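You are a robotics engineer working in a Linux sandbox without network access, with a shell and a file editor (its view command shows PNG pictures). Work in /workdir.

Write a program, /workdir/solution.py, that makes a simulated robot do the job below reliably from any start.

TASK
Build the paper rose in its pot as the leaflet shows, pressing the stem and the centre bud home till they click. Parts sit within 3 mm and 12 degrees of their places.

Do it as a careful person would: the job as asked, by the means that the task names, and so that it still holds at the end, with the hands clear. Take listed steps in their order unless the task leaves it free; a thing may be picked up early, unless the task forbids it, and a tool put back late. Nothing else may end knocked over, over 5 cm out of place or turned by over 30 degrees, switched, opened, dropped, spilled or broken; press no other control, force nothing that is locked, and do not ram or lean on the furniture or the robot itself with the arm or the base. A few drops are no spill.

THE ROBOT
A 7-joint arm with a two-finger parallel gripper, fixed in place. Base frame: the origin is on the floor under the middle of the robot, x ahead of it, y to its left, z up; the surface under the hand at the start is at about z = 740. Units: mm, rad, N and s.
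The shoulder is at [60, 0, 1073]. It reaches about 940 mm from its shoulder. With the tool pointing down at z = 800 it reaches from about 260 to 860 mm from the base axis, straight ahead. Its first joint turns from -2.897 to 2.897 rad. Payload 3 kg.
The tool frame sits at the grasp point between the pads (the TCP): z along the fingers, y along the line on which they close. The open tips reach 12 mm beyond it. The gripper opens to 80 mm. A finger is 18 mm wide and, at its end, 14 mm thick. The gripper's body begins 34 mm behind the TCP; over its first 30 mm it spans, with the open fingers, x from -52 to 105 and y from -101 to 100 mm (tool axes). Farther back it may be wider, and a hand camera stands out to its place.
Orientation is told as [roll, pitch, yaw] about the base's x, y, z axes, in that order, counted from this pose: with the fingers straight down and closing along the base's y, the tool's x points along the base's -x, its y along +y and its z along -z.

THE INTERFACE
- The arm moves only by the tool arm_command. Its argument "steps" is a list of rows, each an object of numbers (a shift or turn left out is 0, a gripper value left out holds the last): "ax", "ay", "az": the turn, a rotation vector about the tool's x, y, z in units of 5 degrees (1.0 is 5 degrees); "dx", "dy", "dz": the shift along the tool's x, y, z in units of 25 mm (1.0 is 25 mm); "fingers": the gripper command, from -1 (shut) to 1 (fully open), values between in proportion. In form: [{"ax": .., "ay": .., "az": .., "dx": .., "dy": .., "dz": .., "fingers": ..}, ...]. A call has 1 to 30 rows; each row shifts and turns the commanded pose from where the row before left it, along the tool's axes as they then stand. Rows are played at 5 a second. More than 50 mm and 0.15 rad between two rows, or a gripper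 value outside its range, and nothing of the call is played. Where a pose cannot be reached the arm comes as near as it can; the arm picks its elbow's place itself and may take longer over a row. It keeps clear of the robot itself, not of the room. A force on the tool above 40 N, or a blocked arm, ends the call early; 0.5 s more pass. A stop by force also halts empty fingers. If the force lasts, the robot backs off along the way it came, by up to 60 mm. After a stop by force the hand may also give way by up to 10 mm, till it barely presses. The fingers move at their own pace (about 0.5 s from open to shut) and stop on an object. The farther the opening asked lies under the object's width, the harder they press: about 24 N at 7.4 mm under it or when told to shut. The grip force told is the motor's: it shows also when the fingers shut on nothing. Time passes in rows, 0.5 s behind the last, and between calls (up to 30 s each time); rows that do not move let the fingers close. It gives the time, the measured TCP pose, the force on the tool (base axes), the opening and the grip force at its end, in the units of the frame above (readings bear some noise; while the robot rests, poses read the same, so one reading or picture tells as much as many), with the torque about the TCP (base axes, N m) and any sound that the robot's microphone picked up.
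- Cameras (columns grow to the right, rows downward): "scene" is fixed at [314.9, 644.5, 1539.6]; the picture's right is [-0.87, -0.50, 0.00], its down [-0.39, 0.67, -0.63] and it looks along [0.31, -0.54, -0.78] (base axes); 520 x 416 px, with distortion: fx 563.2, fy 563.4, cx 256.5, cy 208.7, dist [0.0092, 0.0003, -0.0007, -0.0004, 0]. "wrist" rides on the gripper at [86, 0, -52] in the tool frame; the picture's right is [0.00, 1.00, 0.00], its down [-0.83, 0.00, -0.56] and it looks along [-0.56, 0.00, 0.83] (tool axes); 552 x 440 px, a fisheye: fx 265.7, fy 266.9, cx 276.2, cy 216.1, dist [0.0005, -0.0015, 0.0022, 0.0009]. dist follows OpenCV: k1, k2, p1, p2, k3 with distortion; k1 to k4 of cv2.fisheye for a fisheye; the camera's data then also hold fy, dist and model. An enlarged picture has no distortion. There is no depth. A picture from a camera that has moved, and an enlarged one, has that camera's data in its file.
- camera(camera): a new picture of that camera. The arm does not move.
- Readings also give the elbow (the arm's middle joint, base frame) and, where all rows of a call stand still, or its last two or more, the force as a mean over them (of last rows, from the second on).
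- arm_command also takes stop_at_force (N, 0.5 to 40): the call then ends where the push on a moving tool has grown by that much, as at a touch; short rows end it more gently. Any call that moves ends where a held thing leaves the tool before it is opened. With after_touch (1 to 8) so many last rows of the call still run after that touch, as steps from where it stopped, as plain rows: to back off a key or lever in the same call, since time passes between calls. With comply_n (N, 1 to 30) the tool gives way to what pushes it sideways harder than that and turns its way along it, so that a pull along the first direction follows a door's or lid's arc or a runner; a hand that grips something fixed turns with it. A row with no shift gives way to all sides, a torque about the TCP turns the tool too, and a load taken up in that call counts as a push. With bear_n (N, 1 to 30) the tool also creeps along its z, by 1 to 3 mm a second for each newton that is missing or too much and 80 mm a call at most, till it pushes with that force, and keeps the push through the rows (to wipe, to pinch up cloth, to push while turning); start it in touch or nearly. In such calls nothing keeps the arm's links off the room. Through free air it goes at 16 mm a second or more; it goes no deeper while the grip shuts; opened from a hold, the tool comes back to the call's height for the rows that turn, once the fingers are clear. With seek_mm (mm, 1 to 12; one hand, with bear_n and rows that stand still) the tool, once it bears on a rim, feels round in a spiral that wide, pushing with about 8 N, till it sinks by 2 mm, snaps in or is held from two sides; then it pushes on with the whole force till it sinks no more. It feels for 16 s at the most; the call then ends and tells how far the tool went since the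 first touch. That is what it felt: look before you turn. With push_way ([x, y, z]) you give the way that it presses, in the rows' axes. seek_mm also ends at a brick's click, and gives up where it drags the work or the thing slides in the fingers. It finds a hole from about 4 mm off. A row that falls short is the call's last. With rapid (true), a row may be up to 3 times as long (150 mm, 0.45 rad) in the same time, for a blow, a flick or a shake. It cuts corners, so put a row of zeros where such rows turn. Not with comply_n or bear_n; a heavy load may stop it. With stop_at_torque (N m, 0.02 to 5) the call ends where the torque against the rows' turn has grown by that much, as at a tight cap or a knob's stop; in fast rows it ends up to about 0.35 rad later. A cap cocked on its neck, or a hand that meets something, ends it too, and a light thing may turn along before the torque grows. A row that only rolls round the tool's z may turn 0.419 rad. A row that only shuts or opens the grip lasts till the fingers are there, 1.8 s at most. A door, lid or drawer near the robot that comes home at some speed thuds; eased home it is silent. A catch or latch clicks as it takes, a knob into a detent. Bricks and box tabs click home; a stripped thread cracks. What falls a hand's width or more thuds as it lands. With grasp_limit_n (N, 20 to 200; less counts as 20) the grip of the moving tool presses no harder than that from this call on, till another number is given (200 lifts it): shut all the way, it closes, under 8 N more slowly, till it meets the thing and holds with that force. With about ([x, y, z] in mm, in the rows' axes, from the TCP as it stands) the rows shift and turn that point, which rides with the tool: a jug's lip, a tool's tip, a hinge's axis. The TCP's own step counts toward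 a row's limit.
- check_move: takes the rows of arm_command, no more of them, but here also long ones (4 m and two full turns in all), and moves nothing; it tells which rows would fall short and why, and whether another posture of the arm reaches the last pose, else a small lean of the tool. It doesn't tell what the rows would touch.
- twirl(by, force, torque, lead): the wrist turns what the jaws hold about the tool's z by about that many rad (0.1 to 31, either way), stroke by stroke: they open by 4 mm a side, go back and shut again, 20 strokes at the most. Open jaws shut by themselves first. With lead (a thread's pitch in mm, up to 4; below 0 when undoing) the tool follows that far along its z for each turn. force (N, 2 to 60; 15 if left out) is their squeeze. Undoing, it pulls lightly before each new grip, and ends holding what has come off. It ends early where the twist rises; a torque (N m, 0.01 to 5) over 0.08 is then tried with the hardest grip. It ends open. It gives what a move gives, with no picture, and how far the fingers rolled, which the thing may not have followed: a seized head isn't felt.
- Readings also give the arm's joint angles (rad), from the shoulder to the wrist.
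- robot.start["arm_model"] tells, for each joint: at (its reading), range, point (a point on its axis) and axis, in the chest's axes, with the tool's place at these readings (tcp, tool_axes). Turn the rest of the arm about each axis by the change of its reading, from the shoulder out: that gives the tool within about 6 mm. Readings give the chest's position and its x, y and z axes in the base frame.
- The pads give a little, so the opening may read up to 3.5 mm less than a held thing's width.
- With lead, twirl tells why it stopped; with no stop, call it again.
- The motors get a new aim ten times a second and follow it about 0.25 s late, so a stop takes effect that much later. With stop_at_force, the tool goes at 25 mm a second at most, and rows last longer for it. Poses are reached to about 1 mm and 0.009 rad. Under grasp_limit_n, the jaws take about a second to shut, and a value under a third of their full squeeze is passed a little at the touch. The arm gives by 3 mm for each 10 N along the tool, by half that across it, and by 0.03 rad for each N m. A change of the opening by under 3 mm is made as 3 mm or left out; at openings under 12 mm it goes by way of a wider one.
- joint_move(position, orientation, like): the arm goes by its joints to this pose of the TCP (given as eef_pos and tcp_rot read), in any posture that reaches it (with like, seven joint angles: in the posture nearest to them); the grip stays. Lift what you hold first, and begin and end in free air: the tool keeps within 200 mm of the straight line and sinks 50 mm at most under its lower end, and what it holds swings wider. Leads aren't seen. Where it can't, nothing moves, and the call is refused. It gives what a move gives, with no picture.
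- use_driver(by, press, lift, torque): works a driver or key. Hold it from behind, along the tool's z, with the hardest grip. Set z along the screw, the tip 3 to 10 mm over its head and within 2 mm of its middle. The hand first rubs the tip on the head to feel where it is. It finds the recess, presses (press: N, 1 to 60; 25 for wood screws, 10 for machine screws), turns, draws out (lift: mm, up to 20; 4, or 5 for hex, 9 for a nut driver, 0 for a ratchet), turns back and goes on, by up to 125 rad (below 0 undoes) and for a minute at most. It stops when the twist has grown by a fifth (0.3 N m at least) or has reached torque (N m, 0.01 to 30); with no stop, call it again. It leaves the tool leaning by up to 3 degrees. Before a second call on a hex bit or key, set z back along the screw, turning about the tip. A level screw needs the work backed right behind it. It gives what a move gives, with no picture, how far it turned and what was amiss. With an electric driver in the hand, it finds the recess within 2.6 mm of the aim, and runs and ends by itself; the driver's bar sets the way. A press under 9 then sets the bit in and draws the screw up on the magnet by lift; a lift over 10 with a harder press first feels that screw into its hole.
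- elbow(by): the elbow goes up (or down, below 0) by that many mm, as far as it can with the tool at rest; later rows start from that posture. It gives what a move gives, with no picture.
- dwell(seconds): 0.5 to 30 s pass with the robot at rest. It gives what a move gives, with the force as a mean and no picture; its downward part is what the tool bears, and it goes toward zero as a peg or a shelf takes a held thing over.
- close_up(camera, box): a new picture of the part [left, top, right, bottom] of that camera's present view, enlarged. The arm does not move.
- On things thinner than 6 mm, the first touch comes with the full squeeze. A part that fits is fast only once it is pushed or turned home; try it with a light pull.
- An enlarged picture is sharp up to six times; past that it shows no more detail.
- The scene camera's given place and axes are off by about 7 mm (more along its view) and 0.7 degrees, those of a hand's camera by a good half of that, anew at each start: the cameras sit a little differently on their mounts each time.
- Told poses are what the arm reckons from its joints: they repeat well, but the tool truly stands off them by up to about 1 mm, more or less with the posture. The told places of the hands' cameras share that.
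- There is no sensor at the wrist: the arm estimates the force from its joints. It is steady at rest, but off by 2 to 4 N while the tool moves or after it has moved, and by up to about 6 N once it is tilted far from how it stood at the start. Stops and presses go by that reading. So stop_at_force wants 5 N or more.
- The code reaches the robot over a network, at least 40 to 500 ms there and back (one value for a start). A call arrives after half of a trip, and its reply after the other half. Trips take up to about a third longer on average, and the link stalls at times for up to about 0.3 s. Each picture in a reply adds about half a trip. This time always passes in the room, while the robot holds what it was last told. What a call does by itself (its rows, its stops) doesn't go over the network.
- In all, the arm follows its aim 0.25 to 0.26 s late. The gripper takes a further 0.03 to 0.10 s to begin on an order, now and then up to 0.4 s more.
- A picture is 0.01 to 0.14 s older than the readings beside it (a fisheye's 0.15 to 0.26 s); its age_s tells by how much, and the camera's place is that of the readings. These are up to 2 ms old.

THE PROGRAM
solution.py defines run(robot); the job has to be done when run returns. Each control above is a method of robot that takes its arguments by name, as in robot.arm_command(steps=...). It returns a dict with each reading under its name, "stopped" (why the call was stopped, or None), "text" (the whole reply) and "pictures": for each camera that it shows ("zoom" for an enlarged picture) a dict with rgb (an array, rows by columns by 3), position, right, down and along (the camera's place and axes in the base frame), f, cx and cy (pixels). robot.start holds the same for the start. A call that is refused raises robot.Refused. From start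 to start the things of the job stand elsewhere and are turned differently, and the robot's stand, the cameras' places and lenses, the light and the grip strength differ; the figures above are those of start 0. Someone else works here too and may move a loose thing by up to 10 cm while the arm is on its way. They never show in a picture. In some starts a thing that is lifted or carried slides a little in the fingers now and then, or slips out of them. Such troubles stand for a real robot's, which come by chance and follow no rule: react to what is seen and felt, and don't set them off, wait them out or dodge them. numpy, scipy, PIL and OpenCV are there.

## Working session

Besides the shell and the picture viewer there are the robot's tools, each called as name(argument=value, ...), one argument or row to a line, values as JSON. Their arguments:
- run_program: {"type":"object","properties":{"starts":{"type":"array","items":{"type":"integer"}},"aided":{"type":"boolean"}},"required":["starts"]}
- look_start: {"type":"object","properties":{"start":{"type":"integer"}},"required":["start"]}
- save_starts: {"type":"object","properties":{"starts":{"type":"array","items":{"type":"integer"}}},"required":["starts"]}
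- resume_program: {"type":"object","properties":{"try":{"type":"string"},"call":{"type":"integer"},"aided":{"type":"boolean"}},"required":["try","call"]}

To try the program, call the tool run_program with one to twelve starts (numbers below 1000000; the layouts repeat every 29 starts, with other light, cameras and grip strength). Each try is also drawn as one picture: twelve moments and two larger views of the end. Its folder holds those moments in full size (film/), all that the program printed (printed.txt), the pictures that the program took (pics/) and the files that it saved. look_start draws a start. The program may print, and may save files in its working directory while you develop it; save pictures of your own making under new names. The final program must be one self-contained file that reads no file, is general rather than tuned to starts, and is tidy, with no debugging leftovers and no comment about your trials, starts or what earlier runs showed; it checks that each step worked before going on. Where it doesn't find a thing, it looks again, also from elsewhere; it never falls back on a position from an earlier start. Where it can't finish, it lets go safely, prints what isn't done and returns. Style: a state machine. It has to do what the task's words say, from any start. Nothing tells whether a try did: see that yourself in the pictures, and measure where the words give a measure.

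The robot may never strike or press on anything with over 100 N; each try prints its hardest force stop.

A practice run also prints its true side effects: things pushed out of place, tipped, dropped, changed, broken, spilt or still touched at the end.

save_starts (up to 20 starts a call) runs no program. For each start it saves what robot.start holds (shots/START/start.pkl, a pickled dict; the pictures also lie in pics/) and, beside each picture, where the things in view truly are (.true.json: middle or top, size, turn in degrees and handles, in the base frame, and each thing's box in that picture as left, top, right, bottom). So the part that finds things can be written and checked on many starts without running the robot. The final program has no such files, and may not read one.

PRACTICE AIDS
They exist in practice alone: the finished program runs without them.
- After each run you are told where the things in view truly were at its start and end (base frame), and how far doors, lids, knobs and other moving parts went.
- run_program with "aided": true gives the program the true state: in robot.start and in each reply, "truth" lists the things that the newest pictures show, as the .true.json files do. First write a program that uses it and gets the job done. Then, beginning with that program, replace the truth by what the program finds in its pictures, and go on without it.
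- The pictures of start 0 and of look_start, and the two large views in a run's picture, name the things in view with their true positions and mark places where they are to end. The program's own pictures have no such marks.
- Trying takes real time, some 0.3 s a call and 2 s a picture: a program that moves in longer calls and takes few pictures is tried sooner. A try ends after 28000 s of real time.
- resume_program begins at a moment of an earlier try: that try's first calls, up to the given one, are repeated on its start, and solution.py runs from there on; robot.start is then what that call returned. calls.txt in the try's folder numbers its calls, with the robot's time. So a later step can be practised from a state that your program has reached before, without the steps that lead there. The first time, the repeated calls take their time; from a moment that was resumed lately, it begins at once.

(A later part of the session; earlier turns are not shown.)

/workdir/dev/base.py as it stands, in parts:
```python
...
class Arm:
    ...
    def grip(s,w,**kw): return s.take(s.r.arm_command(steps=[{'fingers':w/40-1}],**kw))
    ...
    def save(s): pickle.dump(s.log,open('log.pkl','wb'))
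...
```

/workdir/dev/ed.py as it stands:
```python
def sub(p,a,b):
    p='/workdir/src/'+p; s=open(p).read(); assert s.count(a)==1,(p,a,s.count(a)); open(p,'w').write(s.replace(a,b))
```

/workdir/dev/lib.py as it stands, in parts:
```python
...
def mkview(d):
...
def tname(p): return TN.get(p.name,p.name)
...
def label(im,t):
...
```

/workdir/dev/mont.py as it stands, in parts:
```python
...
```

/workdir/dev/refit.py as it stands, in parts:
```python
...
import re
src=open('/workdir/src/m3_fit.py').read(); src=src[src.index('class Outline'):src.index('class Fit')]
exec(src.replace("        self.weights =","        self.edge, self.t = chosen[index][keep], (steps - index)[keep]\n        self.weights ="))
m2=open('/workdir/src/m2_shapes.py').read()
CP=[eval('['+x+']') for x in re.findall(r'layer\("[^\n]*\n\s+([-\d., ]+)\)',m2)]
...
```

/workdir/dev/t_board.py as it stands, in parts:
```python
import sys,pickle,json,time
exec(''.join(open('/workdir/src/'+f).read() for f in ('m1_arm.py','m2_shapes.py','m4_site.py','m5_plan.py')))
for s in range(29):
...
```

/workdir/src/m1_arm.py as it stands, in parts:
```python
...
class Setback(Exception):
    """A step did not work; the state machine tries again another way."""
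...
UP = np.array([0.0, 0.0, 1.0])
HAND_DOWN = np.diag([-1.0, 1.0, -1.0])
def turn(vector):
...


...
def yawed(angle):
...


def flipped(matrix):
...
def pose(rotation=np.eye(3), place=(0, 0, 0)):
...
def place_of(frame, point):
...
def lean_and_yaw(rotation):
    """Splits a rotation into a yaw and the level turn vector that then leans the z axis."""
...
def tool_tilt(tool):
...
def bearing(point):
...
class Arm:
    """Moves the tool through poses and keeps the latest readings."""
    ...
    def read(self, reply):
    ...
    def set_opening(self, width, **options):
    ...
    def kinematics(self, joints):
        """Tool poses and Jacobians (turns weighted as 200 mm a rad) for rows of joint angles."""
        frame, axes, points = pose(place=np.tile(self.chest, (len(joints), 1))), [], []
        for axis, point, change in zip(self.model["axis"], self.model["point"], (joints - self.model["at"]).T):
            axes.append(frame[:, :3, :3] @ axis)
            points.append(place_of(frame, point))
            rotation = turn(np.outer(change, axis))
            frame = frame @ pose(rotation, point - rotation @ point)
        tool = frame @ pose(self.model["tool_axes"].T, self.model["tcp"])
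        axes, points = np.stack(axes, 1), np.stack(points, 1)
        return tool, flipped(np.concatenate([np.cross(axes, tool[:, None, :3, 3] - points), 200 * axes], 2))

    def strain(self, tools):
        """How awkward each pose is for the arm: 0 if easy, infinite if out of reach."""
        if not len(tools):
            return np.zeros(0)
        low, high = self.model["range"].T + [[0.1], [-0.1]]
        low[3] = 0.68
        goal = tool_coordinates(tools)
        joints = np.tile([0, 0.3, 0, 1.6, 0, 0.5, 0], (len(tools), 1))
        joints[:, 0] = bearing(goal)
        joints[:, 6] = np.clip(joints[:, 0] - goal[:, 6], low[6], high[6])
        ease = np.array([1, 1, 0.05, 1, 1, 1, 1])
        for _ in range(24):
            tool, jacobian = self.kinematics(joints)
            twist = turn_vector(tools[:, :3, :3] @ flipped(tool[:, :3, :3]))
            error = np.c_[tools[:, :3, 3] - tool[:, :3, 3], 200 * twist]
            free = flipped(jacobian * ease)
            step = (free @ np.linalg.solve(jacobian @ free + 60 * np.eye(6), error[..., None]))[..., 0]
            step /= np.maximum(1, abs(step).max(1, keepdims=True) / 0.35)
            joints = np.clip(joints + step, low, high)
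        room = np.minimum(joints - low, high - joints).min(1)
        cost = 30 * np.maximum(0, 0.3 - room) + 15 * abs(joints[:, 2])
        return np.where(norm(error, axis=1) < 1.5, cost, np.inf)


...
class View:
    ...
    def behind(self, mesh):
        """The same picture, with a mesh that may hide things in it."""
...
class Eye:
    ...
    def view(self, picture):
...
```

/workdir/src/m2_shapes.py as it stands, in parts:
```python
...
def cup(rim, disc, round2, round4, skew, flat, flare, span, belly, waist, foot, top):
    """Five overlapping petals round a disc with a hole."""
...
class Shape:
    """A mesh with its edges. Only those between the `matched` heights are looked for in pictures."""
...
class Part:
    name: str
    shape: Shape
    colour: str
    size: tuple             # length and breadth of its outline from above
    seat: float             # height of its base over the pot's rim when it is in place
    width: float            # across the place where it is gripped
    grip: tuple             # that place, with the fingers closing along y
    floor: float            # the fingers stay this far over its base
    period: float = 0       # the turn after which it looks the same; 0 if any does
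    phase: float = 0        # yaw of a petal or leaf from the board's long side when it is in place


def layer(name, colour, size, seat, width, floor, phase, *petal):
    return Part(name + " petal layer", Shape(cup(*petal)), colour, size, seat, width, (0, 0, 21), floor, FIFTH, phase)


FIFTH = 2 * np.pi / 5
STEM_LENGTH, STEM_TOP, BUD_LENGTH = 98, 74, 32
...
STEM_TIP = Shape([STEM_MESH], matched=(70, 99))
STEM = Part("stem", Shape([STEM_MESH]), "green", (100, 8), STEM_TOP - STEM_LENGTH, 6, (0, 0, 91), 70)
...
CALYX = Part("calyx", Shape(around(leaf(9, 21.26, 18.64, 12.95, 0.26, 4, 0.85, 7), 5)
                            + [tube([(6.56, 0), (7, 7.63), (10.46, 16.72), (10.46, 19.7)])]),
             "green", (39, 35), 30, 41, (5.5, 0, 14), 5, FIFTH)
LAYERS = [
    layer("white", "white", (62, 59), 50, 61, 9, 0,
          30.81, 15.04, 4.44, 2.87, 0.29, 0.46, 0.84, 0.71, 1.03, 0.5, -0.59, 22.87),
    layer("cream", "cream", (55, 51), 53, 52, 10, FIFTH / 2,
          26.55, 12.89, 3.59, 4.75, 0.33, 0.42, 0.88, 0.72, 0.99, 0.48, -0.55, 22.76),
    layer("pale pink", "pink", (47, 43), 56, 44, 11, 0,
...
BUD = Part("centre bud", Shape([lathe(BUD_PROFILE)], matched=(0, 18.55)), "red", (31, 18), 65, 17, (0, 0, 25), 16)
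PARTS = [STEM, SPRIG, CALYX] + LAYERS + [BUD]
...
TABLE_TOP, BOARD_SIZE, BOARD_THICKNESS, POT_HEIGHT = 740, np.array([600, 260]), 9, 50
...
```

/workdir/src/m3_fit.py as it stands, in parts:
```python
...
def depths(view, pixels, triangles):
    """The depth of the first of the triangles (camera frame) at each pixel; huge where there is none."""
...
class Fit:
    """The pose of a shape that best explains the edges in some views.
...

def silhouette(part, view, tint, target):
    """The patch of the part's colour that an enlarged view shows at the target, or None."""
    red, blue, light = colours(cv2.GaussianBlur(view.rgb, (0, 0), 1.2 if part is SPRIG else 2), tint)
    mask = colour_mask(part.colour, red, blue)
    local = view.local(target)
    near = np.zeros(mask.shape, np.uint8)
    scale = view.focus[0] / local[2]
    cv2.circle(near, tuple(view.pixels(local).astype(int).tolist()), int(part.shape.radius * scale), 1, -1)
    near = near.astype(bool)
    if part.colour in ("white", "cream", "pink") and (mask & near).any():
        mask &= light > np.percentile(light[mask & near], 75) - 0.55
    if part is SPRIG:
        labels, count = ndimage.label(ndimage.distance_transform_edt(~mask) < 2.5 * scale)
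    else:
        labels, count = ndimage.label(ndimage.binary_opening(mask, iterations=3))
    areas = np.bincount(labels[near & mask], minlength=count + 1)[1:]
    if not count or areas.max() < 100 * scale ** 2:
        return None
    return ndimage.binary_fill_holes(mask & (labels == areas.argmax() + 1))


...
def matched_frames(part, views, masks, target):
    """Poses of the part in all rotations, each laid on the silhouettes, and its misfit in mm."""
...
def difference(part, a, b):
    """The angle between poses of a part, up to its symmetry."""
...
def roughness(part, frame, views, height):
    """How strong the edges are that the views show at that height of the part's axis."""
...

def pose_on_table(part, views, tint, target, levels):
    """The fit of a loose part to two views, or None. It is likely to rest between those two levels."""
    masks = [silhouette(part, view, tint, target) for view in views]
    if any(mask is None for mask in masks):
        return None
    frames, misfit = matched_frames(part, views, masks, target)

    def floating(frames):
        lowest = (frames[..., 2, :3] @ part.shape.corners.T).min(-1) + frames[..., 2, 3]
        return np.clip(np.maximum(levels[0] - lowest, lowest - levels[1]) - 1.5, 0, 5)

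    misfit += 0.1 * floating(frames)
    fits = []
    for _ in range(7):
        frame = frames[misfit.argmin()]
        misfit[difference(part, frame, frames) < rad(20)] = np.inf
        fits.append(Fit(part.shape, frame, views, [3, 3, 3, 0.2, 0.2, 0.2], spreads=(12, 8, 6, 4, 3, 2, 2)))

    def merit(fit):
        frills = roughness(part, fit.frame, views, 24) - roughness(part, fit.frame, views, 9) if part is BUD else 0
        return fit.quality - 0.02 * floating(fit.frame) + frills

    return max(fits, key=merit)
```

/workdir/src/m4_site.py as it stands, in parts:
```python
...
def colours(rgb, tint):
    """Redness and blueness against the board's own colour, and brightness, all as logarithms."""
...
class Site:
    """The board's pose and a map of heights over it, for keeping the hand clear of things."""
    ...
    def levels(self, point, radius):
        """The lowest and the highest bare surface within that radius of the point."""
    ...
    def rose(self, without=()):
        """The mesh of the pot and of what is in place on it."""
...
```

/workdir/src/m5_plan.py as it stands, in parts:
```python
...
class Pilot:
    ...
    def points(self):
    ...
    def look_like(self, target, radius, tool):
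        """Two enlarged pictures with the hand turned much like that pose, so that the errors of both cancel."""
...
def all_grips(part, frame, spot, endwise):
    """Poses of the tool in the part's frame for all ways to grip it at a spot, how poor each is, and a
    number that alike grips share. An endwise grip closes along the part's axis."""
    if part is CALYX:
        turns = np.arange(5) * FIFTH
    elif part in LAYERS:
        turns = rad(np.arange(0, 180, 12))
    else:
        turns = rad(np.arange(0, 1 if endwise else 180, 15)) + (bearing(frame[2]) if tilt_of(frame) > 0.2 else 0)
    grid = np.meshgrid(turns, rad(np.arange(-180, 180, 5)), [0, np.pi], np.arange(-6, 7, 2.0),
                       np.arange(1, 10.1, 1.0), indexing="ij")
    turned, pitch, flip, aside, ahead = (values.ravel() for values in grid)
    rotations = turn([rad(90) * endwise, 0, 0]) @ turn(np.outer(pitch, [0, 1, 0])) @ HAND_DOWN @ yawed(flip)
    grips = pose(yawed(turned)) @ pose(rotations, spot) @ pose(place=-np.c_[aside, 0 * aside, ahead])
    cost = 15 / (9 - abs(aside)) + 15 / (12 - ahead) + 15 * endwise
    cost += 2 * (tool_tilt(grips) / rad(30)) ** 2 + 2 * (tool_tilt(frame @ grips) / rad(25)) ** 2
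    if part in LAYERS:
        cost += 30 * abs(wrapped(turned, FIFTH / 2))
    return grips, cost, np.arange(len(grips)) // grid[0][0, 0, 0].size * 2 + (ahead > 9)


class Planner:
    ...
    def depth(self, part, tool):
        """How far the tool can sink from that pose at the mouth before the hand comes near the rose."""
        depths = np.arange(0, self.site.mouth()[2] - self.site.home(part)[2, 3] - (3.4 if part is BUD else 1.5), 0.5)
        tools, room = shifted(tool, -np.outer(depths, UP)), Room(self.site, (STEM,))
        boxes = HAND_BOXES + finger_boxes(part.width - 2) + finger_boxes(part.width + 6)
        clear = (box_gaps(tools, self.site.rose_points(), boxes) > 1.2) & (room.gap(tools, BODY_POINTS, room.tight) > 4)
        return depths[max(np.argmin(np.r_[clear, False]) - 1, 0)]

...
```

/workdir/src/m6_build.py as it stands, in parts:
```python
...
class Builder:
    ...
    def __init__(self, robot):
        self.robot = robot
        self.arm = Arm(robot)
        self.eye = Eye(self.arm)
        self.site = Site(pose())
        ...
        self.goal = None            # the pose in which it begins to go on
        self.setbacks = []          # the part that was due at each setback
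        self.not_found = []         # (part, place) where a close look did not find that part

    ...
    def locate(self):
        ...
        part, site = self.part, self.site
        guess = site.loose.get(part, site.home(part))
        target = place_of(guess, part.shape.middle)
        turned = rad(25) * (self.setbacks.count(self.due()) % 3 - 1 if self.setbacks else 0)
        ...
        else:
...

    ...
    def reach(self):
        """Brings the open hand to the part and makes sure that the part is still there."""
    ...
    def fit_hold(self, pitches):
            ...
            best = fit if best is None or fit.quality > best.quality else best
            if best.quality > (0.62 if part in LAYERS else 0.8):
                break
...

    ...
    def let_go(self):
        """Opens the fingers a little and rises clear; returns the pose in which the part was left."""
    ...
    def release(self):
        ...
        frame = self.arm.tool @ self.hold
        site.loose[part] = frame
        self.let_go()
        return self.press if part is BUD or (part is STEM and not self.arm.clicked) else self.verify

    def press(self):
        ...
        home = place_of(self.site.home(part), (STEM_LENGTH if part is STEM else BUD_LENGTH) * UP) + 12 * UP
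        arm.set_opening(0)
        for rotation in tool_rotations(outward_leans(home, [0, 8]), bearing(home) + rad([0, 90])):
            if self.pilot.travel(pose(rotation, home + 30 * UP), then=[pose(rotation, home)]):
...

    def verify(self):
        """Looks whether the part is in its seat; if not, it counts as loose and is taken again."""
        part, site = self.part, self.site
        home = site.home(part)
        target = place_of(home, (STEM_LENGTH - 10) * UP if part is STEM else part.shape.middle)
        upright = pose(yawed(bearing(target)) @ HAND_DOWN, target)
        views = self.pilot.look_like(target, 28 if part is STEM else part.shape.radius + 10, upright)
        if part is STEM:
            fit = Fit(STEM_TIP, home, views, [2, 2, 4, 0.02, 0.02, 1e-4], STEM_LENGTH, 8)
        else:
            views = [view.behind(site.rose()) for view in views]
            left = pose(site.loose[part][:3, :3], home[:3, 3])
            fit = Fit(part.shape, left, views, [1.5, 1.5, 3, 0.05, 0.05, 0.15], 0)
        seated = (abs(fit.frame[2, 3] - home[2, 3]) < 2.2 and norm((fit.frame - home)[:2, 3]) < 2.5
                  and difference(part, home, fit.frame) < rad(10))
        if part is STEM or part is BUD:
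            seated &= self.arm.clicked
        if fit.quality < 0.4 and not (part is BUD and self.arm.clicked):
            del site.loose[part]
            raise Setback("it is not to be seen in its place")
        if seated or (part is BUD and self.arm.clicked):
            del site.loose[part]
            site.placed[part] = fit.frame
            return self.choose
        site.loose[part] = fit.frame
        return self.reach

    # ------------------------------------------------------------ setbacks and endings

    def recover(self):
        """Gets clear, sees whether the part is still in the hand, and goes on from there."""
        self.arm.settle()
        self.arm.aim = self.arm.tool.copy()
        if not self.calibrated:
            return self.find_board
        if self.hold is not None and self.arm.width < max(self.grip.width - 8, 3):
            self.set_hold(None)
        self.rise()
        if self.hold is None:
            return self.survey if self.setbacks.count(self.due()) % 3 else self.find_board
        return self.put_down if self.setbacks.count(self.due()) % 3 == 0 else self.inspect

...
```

```bash
cd /workdir/dev; cat > t_x.py <<'EOF'
from lib import *
from PIL import Image
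ims=[]
for s in (11,14):
    L=pickle.load(open('/workdir/runs/023_start%d/log.pkl'%s,'rb'))
    e=next(e for e in L if e['state']=='locate' and e['part'].startswith('cream')); x=e['fits'][0]; p=LAYERS[1]
    for v in x['views']:
        v=mkview(v); m=silhouette(p,v,e['site']['tint'],np.array(e['truth']['cream petal layer']['centre'])); im=(255*(v.rgb/255)**.7).astype(np.uint8)
        cv2.drawContours(im,cv2.findContours(m.astype(np.uint8),0,1)[0],-1,(255,0,0),2); ims.append(cv2.resize(im,(300,300)))
        r,b,l=colours(cv2.GaussianBlur(v.rgb,(0,0),2),e['site']['tint']); h=r.shape[0]//2
        print(s,[(round(float(r[h,k]),2),round(float(b[h,k]),2)) for k in range(20,r.shape[1],70)])
Image.fromarray(np.hstack(ims)).save('/tmp/h.png')
EOF
python t_x.py
```

```text
11 [(-0.25, -0.33), (-0.29, -0.37), (0.36, -0.85), (0.18, -0.6), (0.11, -0.43), (-0.25, -0.19), (-0.25, -0.18), (-0.24, -0.17)]
11 [(-0.0, 0.0), (0.01, 0.01), (0.12, -0.63), (0.19, -0.65), (0.17, -0.58), (0.18, -0.57), (0.15, -0.49), (-0.24, -0.27)]
14 [(0.06, -0.07), (0.05, -0.23), (0.16, -0.56), (0.11, -0.43), (0.12, -0.46), (0.17, -0.62), (-0.23, -0.15), (-0.24, -0.16)]
14 [(0.03, 0.02), (0.05, -0.01), (0.14, -0.55), (0.19, -0.73), (0.18, -0.64), (0.18, -0.66), (0.17, -0.54), (-0.23, -0.43)]
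```

View /tmp/h.png

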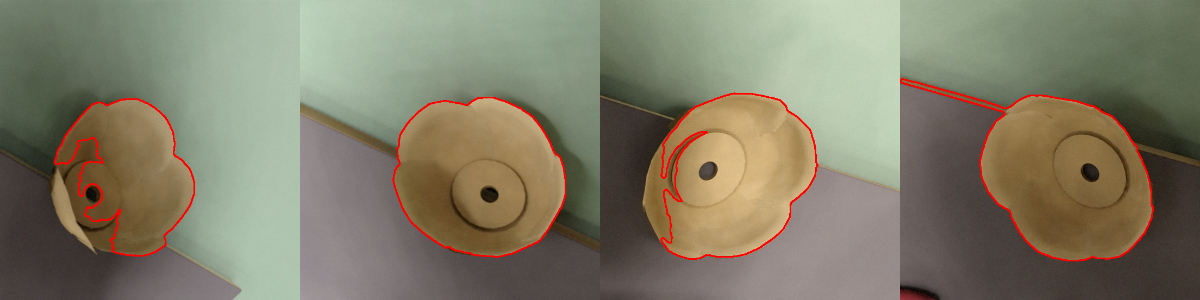

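```bash
cd /workdir/dev; python - <<'EOF'
from ed import sub
A='m1_arm.py'
sub(A,'''        """Tool poses and Jacobians (turns weighted as 200 mm a rad) for rows of joint angles."""''','''        """Tool poses, Jacobians (turns weighted as 200 mm a rad) and joint places for rows of joint angles."""''')
sub(A,"        return tool, flipped(np.concatenate([np.cross(axes, tool[:, None, :3, 3] - points), 200 * axes], 2))\n","        return tool, flipped(np.concatenate([np.cross(axes, tool[:, None, :3, 3] - points), 200 * axes], 2)), points\n")
sub(A,"            tool, jacobian = self.kinematics(joints)","            tool, jacobian, points = self.kinematics(joints)")
sub(A,'''        cost = 30 * np.maximum(0, 0.3 - room) + 15 * abs(joints[:, 2])
        return np.where(norm(error, axis=1) < 1.5, cost, np.inf)''','''        forearm = points[:, 3:6, 2].min(1) - TABLE_TOP
        self.dbg = forearm, joints
        cost = 30 * np.maximum(0, 0.3 - room) + 15 * abs(joints[:, 2]) + 0.3 * np.maximum(0, 150 - forearm)
        return np.where((norm(error, axis=1) < 1.5) & (forearm > 115), cost, np.inf)''')
sub(A,'0 if easy, infinite if out of reach."""','0 if easy, infinite if out of reach or too near the table."""')
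M='m3_fit.py'
sub(M,'''def silhouette(part, view, tint, target):
    """The patch of the part's colour that an enlarged view shows at the target, or None."""''','''def silhouette(part, view, tint, target, shade):
    """The patch of the part's colour that an enlarged view shows at the target, or None.
    What is darker than most of it by more than `shade` (a logarithm) is left out."""''')
sub(M,'''    if part.colour in ("white", "cream", "pink") and (mask & near).any():
        mask &= light > np.percentile(light[mask & near], 75) - 0.55
''','''    if (mask & near).any():
        mask &= light > np.percentile(light[mask & near], 75) - shade
''')
sub(M,'''        labels, count = ndimage.label(ndimage.binary_opening(mask, iterations=3))
''','''        thinnest = 0.5 if part is CALYX else 1.6
        core = ndimage.distance_transform_edt(mask) > thinnest * scale
        labels, count = ndimage.label(ndimage.distance_transform_edt(~core) < thinnest * scale + 1)
''')
s=open('/workdir/src/'+M).read()
a=s.index("def pose_on_table(")
s=s[:a]+'''def pose_on_table(part, views, tint, target, levels):
    """The fit of a loose part to two views, or None. It is likely to rest between those two levels."""

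    def floating(frames):
        lowest = (frames[..., 2, :3] @ part.shape.corners.T).min(-1) + frames[..., 2, 3]
        return np.clip(np.maximum(levels[0] - lowest, lowest - levels[1]) - 1.5, 0, 5)

    def merit(fit):
        frills = roughness(part, fit.frame, views, 24) - roughness(part, fit.frame, views, 9) if part is BUD else 0
        return fit.quality - 0.02 * floating(fit.frame) + frills

    fits = []
    for shade in (0.55, 9, 0.3) if part.colour == "white" else (9, 0.55):
        masks = [silhouette(part, view, tint, target, shade) for view in views]
        if any(mask is None for mask in masks):
            continue
        frames, misfit = matched_frames(part, views, masks, target)
        misfit += 0.1 * floating(frames)
        for _ in range(7):
            frame = frames[misfit.argmin()]
            misfit[difference(part, frame, frames) < rad(20)] = np.inf
            fits.append(Fit(part.shape, frame, views, [3, 3, 3, 0.2, 0.2, 0.2], spreads=(12, 8, 6, 4, 3, 2, 2)))
        if max(fit.quality for fit in fits) > part.clear_fit:
            break
    return max(fits, key=merit, default=None)
'''
open('/workdir/src/'+M,'w').write(s)
sub('m2_shapes.py','''    phase: float = 0        # yaw of a petal or leaf from the board's long side when it is in place
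''','''    phase: float = 0        # yaw of a petal or leaf from the board's long side when it is in place
    clear_fit: float = 0.8  # the quality of a fit that leaves no doubt
''')
sub('m2_shapes.py','''    return Part(name + " petal layer", Shape(cup(*petal)), colour, size, seat, width, (0, 0, 21), floor, FIFTH, phase)''','''    return Part(name + " petal layer", Shape(cup(*petal)), colour, size, seat, width, (0, 0, 21), floor, FIFTH,
                phase, 0.63)''')
sub('m2_shapes.py','"green", (39, 35), 30, 41, (5.5, 0, 14), 5, FIFTH)','"green", (39, 35), 30, 39, (0, 2, 14), 5, FIFTH)')
P='m5_plan.py'
sub(P,"        turns = np.arange(5) * FIFTH\n","        turns = np.arange(5) * FIFTH - np.pi / 2        # one sepal on one pad, two on the other\n")
sub(P,"cost = 15 / (9 - abs(aside)) + 15 / (12 - ahead) + 15 * endwise","cost = 15 / (9 - abs(aside)) + 15 / (12 - ahead) + 15 * endwise + 8 * abs(aside) * (part is CALYX)")
sub(P,'''        return depths[max(''','''        clear &= np.repeat(np.isfinite(self.arm.strain(tools[::8])), 8)[:len(tools)]
        return depths[max(''')
F='m6_build.py'
sub(F,"(0.62 if part in LAYERS else 0.8)","part.clear_fit")
s=open('/workdir/src/'+F).read()
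a=s.index("    def verify(self):"); b=s.index("    # ------------------------------------------------------------ setbacks")
s=s[:a]+'''    def verify(self):
        """Looks whether the part is in its seat; if it is on but not seated, it is taken again."""
        part, site = self.part, self.site
        fit = self.fit_on_rose(site.loose.pop(part, site.home(part)))
        home = site.home(part)
        if fit.quality < 0.45:
            raise Setback("it is not to be seen in its place")
        high = fit.frame[2, 3] - home[2, 3]
        snaps = part is STEM or part is BUD
        if snaps and high < 5 and not self.arm.clicked and self.presses < 2:
            return self.press
        if high < (1 + 1.2 * self.arm.clicked if snaps else 2.2) and difference(part, home, fit.frame) < rad(9):
            site.placed[part] = fit.frame
            return self.choose
        site.loose[part] = fit.frame
        return self.reach

    def fit_on_rose(self, left):
        """The fit of the part on the stem, or of the stem in the pot, where it was left in about that pose."""
        part, site = self.part, self.site
        home = site.home(part)
        target = place_of(home, (STEM_LENGTH - 5) * UP if part is STEM else part.shape.middle)
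        upright = pose(yawed(bearing(target)) @ HAND_DOWN, target)
        views = self.pilot.look_like(target, 30 if part is STEM else part.shape.radius + 12, upright)
        views = [view.behind(site.rose()) for view in views]
        yaw = lean_and_yaw(left[:3, :3])[1]
        turns = [0] + list(np.arange(1, part.period / rad(12) - 0.1) * rad(12))
        best = None
        for high, turned in product((0, 4, 9, 16), turns):
            guess = pose(yawed(yaw + turned), home[:3, 3] + high * UP)
            if part is STEM:
                fit = Fit(STEM_TIP, guess, views, [2, 2, 3, 0.02, 0.02, 1e-4], STEM_LENGTH)
            else:
                fit = Fit(part.shape, guess, views, [1, 1, 3, 0.06, 0.06, 0.15], 0, 3)
            best = fit if best is None or fit.quality > best.quality else best
            if best.quality > 0.68:
                break
        return best

'''+s[b:]
open('/workdir/src/'+F,'w').write(s)
sub(F,'''        arm.set_opening(0)
        for rotation''','''        self.presses += 1
        arm.set_opening(0)
        for rotation''')
sub(F,'''        site.loose[part] = frame
        self.let_go()
''','''        site.loose[part], self.presses = frame, 0
        self.let_go()
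''')
sub(F,'''        self.setbacks = []  ''','''        self.presses = 0            # how often it has been pressed since it went on
        self.setbacks = []  ''')
sub(F,'''        guess = site.loose.get(part, site.home(part))
        target''','''        if part not in site.loose and self.setbacks.count(part) % 2:
            return self.verify
        guess = site.loose.get(part, pose(turn([0, rad(90) * (part is STEM), 0]), site.pot[:3, 3]))
        target''')
sub(F,"if self.hold is not None and self.arm.width < max(self.grip.width - 8, 3):","if self.arm.width < 3:")
EOF
cat > t_loc3.py <<'EOF'
from lib import *
from multiprocessing import Pool
J=[]; W=[]
class Rb: start=pickle.load(open('/workdir/shots/0/start.pkl','rb'))
arm=Arm(Rb)
for f in sorted(sum([glob.glob('/workdir/runs/%s_start*/log.pkl'%r) for r in sys.argv[1:]],[])):
    seen=set(); s=f.split('start')[1].split('/')[0]
    for e in pickle.load(open(f,'rb')):
        if e['state'] in('thread','grasp','put_down') and tool_tilt(e['tool'])>.5:
            t=e['tool'] if e['state']=='thread' else e['fits'][0]['tool'] if e['fits'] else e['tool']; arm.strain(t[None]); W.append((int(arm.dbg[0][0]),s,e['state'][:2],'blocked' in e['res']))
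        if e['state']=='locate' and e['fits'] and e['part']!='stem' and e['part'] not in seen:
            seen.add(e['part']); J.append((s,e['part'],e['fits'][0],e['site']))
print(sorted(W)[:8])
def job(j):
    s,n,x,st=j; p=next(p for p in PARTS if p.name==n); V=[mkview(v) for v in x['views']]
    t=np.array(x['truth'][tname(p)]['centre']); site=Site(st['board']); f=pose_on_table(p,V,st['tint'],t+[2,-2,0],site.levels(t,p.shape.radius))
    q=f.quality if f else 0
    if q<.66 or q<x['q']-.05 or x['q']<.6: print(s,n[:5],'%.2f -> %.2f'%(x['q'],q),flush=True)
with Pool(2) as P: P.map(job,J,1)
print(len(J))
EOF
OMP_NUM_THREADS=1 OPENBLAS_NUM_THREADS=1 python t_loc3.py 022 023
```

```text
[(171, '12', 'gr', False), (216, '8', 'gr', False), (228, '5', 'th', False), (230, '10', 'gr', False), (230, '10', 'gr', False), (231, '13', 'gr', False), (233, '16', 'th', False), (234, '10', 'th', False)]
2 cream 0.37 -> 0.71
11 cream 0.34 -> 0.73
14 cream 0.30 -> 0.76
115
```

```bash
cd /workdir && ls && wc -l src/*.py && cat mk.sh && cat src/m1_arm.py
```

```text
__pycache__
dev
mk.sh
pics
runs
shots
solution.py
src
start0
summ.py
  328 src/m1_arm.py
  166 src/m2_shapes.py
  233 src/m3_fit.py
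  344 src/m4_site.py
  290 src/m5_plan.py
  406 src/m6_build.py
 1767 total
#!/bin/bash
cd /workdir; cat src/m[1-6]*.py > solution.py; [ "$1" = final ] || cat dev/spy.py >> solution.py; python -m py_compile solution.py && wc -l solution.py
"""Builds the paper rose in its pot, as the leaflet shows.

The program is a state machine (class Builder). It finds the board, the pot and the parts in its
pictures, fits a model of each part's shape to enlarged views, plans a grasp that is clear both
where the part lies and over the stem, measures the part in the hand, threads it on and checks its
seat. Units are mm, rad, N and s. A pose is a 4 x 4 matrix; many functions take stacks of them.
"""
from copy import copy
from dataclasses import dataclass
from functools import cached_property
from itertools import product

import cv2
import numpy as np
from numpy import radians as rad
from numpy.linalg import inv, norm
from scipy import ndimage
from scipy.optimize import linear_sum_assignment
from scipy.spatial.transform import Rotation


class Setback(Exception):
    """A step did not work; the state machine tries again another way."""


# ---------------------------------------------------------------- geometry

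UP = np.array([0.0, 0.0, 1.0])
HAND_DOWN = np.diag([-1.0, 1.0, -1.0])


def turn(vector):
    vector = np.array(vector, float)
    return Rotation.from_rotvec(vector.reshape(-1, 3)).as_matrix().reshape(vector.shape + (3,))


def turn_vector(rotation):
    flat = np.array(rotation).reshape(-1, 3, 3)
    return Rotation.from_matrix(flat).as_rotvec().reshape(rotation.shape[:-1])


def yawed(angle):
    return turn(np.multiply.outer(angle, UP))


def flipped(matrix):
    return np.swapaxes(matrix, -1, -2)


def pose(rotation=np.eye(3), place=(0, 0, 0)):
    rotation, place = np.asarray(rotation), np.asarray(place, float)
    result = np.zeros(np.broadcast_shapes(rotation.shape[:-2], place.shape[:-1]) + (4, 4))
    result[..., :3, :3], result[..., :3, 3], result[..., 3, 3] = rotation, place, 1
    return result


def shifted(frame, shift):
    return pose(place=shift) @ frame


def carried(frame, points):
    """Points given in a frame, expressed in that frame's parent."""
    return np.asarray(points, float) @ flipped(frame[..., :3, :3]) + frame[..., None, :3, 3]


def place_of(frame, point):
    return frame[..., :3, :3] @ np.asarray(point, float) + frame[..., :3, 3]


def wrapped(angle, period=2 * np.pi):
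    return (angle + period / 2) % period - period / 2


def angle_between(a, b):
    return norm(turn_vector(flipped(a[..., :3, :3]) @ b[..., :3, :3]), axis=-1)


def lean_and_yaw(rotation):
    """Splits a rotation into a yaw and the level turn vector that then leans the z axis."""
    axis = np.cross(UP, rotation[..., 2]) + [1e-12, 0, 0]
    size = norm(axis, axis=-1, keepdims=True)
    lean = axis / size * np.arctan2(size, rotation[..., 2:, 2])
    rest = flipped(turn(lean)) @ rotation
    return lean, np.arctan2(rest[..., 1, 0], rest[..., 0, 0])


def tilt_of(frame):
    return np.arccos(np.clip(frame[..., 2, 2], -1, 1))


def tool_tilt(tool):
    return np.pi - tilt_of(tool)


def bearing(point):
    return np.arctan2(point[..., 1], point[..., 0])


def tool_coordinates(tool):
    """Place, lean and yaw of the tool, the yaw counted within the range of the wrist."""
    lean, yaw = lean_and_yaw(tool[..., :3, :3] @ HAND_DOWN)
    middle = bearing(tool[..., :3, 3]) + np.pi / 4
    return np.concatenate([tool[..., :3, 3], lean, (middle + wrapped(yaw - middle))[..., None]], -1)


def between(start, end, step=36.0):
    """Tool poses from just after start to end, at most one row apart."""
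    a, b = tool_coordinates(start), tool_coordinates(end)
    if angle_between(start, end) < 0.3:
        b[6] = a[6] + wrapped(b[6] - a[6])
    turning = norm(b[3:6] - a[3:6]) + abs(b[6] - a[6])
    count = int(np.ceil(max(norm(b[:3] - a[:3]) / step, turning / 0.14, 1)))
    c = a + np.arange(1, count + 1)[:, None] / count * (b - a)
    return pose(turn(c[:, 3:6]) @ yawed(c[:, 6]) @ HAND_DOWN, c[:, :3])


# ---------------------------------------------------------------- the arm

class Arm:
    """Moves the tool through poses and keeps the latest readings."""

    def __init__(self, robot):
        self.robot = robot
        self.model = {key: np.array(value, float) for key, value in robot.start["arm_model"].items()}
        self.chest = np.array(robot.start["chest position"], float)
        self.clicked = False
        self.read(robot.start)
        self.aim = self.tool.copy()
        self.resting = True

    def read(self, reply):
        rotation = Rotation.from_euler("xyz", reply["tcp_rot"]).as_matrix() @ HAND_DOWN
        self.tool = pose(rotation, reply["eef_pos"])
        self.width = reply["width"]
        self.joints = np.array(reply["joint angles"])
        self.clicked |= "snap" in reply["text"] or "click" in reply["text"]
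        self.resting = False
        return reply

    def rows(self, poses):
        steps = inv(np.concatenate([self.aim[None], poses[:-1]])) @ poses
        turns = np.degrees(turn_vector(steps[:, :3, :3])) / 5
        turns[norm(turns, axis=1) < 1e-3] = 0
        names = ("ax", "ay", "az", "dx", "dy", "dz")
        return [dict(zip(names, row)) for row in np.c_[turns, steps[:, :3, 3] / 25].tolist()]

    def follow(self, poses, **options):
        """Plays the poses as rows; returns True if a touch ended the move."""
        for first in range(0, len(poses), 30):
            part, start = poses[first:first + 30], self.aim
            reply = self.read(self.robot.arm_command(steps=self.rows(part), **options))
            self.aim = part[-1].copy()
            stopped = str(reply["stopped"] or "")
            if stopped or "out of reach" in reply["text"]:
                straight = angle_between(start, self.aim) < 1e-3
                self.aim = pose(start[:3, :3], self.tool[:3, 3]) if straight else self.tool.copy()
                if "force" in stopped and "stop_at_force" in options:
                    return True
                raise Setback("a move ended early: " + (stopped or "out of reach"))
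        return False

    def move(self, goal, step=36.0):
        self.follow(between(self.aim, goal, step))

    def feel(self, goal, force, step=1.0):
        """Creeps straight to the goal; returns True if it met that force on the way."""
        return self.follow(between(self.aim, goal, step), stop_at_force=force)

    def settle(self):
        if not self.resting:
            self.read(self.robot.dwell(seconds=0.5))
            self.resting = True

    def move_exactly(self, goal):
        """Goes to the goal, then takes out most of the error with which it landed."""
        self.move(goal, 15)
        for _ in range(3):
            self.settle()
            error = goal[:3, 3] - self.tool[:3, 3]
            if norm(error[:2]) < 0.35:
                break
            self.move(shifted(self.aim, 0.7 * error))

    def set_opening(self, width, **options):
        row = {"fingers": float(np.clip(width / 40 - 1, -1, 1))}
        self.read(self.robot.arm_command(steps=[row], **options))

    def can_follow(self, poses):
        """Asks the robot whether every pose of a path from the present one is in reach."""
        picks = np.unique(np.linspace(0, len(poses) - 1, 30).round().astype(int))
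        try:
            return "fall short" not in self.robot.check_move(steps=self.rows(poses[picks]))["text"]
        except self.robot.Refused:
            return False

    def kinematics(self, joints):
        """Tool poses, Jacobians (turns weighted as 200 mm a rad) and joint places for rows of joint angles."""
        frame, axes, points = pose(place=np.tile(self.chest, (len(joints), 1))), [], []
        for axis, point, change in zip(self.model["axis"], self.model["point"], (joints - self.model["at"]).T):
            axes.append(frame[:, :3, :3] @ axis)
            points.append(place_of(frame, point))
            rotation = turn(np.outer(change, axis))
            frame = frame @ pose(rotation, point - rotation @ point)
        tool = frame @ pose(self.model["tool_axes"].T, self.model["tcp"])
        axes, points = np.stack(axes, 1), np.stack(points, 1)
        return tool, flipped(np.concatenate([np.cross(axes, tool[:, None, :3, 3] - points), 200 * axes], 2)), points

    def strain(self, tools):
        """How awkward each pose is for the arm: 0 if easy, infinite if out of reach or too near the table."""
        if not len(tools):
            return np.zeros(0)
        low, high = self.model["range"].T + [[0.1], [-0.1]]
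        low[3] = 0.68
        goal = tool_coordinates(tools)
        joints = np.tile([0, 0.3, 0, 1.6, 0, 0.5, 0], (len(tools), 1))
        joints[:, 0] = bearing(goal)
        joints[:, 6] = np.clip(joints[:, 0] - goal[:, 6], low[6], high[6])
        ease = np.array([1, 1, 0.05, 1, 1, 1, 1])
        for _ in range(24):
            tool, jacobian, points = self.kinematics(joints)
            twist = turn_vector(tools[:, :3, :3] @ flipped(tool[:, :3, :3]))
            error = np.c_[tools[:, :3, 3] - tool[:, :3, 3], 200 * twist]
            free = flipped(jacobian * ease)
            step = (free @ np.linalg.solve(jacobian @ free + 60 * np.eye(6), error[..., None]))[..., 0]
            step /= np.maximum(1, abs(step).max(1, keepdims=True) / 0.35)
            joints = np.clip(joints + step, low, high)
        room = np.minimum(joints - low, high - joints).min(1)
        forearm = points[:, 3:6, 2].min(1) - TABLE_TOP
        self.dbg = forearm, joints
        cost = 30 * np.maximum(0, 0.3 - room) + 15 * abs(joints[:, 2]) + 0.3 * np.maximum(0, 150 - forearm)
        return np.where((norm(error, axis=1) < 1.5) & (forearm > 115), cost, np.inf)


# ---------------------------------------------------------------- the cameras

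class View:
    """A picture with its camera's pose and lens."""

    def __init__(self, picture):
        u, _, vt = np.linalg.svd(np.array([picture["right"], picture["down"], picture["along"]]).T)
        self.told = pose(u @ vt, picture["position"])
        self.camera = self.told
        self.rgb = np.asarray(picture["rgb"])
        self.size = np.array(self.rgb.shape[1::-1])
        self.focus = np.array([picture["f"], picture.get("fy", picture["f"])])
        self.centre = np.array([picture["cx"], picture["cy"]])
        self.fisheye = picture["dist"] if picture.get("model") == "fisheye" else None
        self.blockers = np.zeros((0, 3, 3))

    @cached_property
    def smooth(self):
        return cv2.GaussianBlur(self.rgb.astype(np.float32), (0, 0), 0.8)

    @cached_property
    def edge_maps(self):
        """The strength of edges in eight directions, at half the picture's size."""
        small = cv2.pyrDown(self.smooth)
        level = cv2.GaussianBlur(small, (0, 0), 2) + 12
        down, right = [slope / level @ CONTRASTS for slope in np.gradient(small, axis=(0, 1))]
        contrast = np.array([norm(right * np.cos(way) + down * np.sin(way), axis=-1)
                             for way in np.arange(8) * np.pi / 8])
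        return ndimage.gaussian_filter((contrast / (contrast + 0.06)) ** 2, (0, 0.7, 0.7))

    def behind(self, mesh):
        """The same picture, with a mesh that may hide things in it."""
        view = copy(self)
        view.blockers = np.r_[self.blockers, self.local(mesh[0])[mesh[1]]]
        return view

    def moved_to(self, camera):
        """The same picture, taken as seen from that pose."""
        view = copy(self)
        view.camera = camera
        return view

    def pixels(self, points):
        """The pixels of points that are given in the camera's own frame."""
        if self.fisheye is None:
            return self.centre + self.focus * points[..., :2] / np.maximum(points[..., 2:], 1e-3)
        side = norm(points[..., :2], axis=-1, keepdims=True) + 1e-9
        angle = np.arctan2(side, points[..., 2:])
        angle = angle * (1 + sum(k * angle ** (2 * i + 2) for i, k in enumerate(self.fisheye)))
        return self.centre + self.focus * angle * points[..., :2] / side

    def local(self, points):
        return (points - self.camera[:3, 3]) @ self.camera[:3, :3]


def sampled(image, pixels):
    pixels = pixels.astype(np.float32)
    return cv2.remap(image, pixels[..., 0], pixels[..., 1], cv2.INTER_LINEAR, borderMode=cv2.BORDER_REPLICATE)


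class Eye:
    """The wrist camera."""

    def __init__(self, arm):
        self.arm = arm
        self.lens = View(arm.robot.start["pictures"]["wrist"])
        self.mounts = [inv(arm.tool) @ self.lens.told]
        self.correction = np.eye(4)

    @property
    def mount(self):
        """The camera's pose in the tool frame, from all readings so far and the calibration."""
        mean = np.mean(self.mounts, 0)
        u, _, vt = np.linalg.svd(mean[:3, :3])
        return pose(u @ vt, mean[:3, 3]) @ self.correction

    def view(self, picture):
        view = View(picture)
        self.mounts.append(inv(self.arm.tool) @ view.told)
        view.camera = view.told @ self.correction
        corners, triangles = joined([box_mesh(*box) for box in finger_boxes(self.arm.width)])
        return view.behind((carried(self.arm.tool, corners), triangles))

    def wide(self):
        self.arm.settle()
        return self.view(self.arm.robot.camera(camera="wrist")["pictures"]["wrist"])

    def zoom(self, point, radius):
        """An enlarged picture of the ball of that radius round the point."""
        self.arm.settle()
        local = place_of(inv(self.arm.tool @ self.mount), point)
        half = max(radius / norm(local) * self.lens.focus[0], 40)
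        middle = np.clip(self.lens.pixels(local), half, self.lens.size - half)
        box = np.r_[middle - half, middle + half].clip(0, np.tile(self.lens.size, 2))
        return self.view(self.arm.robot.close_up(camera="wrist", box=box.tolist())["pictures"]["zoom"])
```

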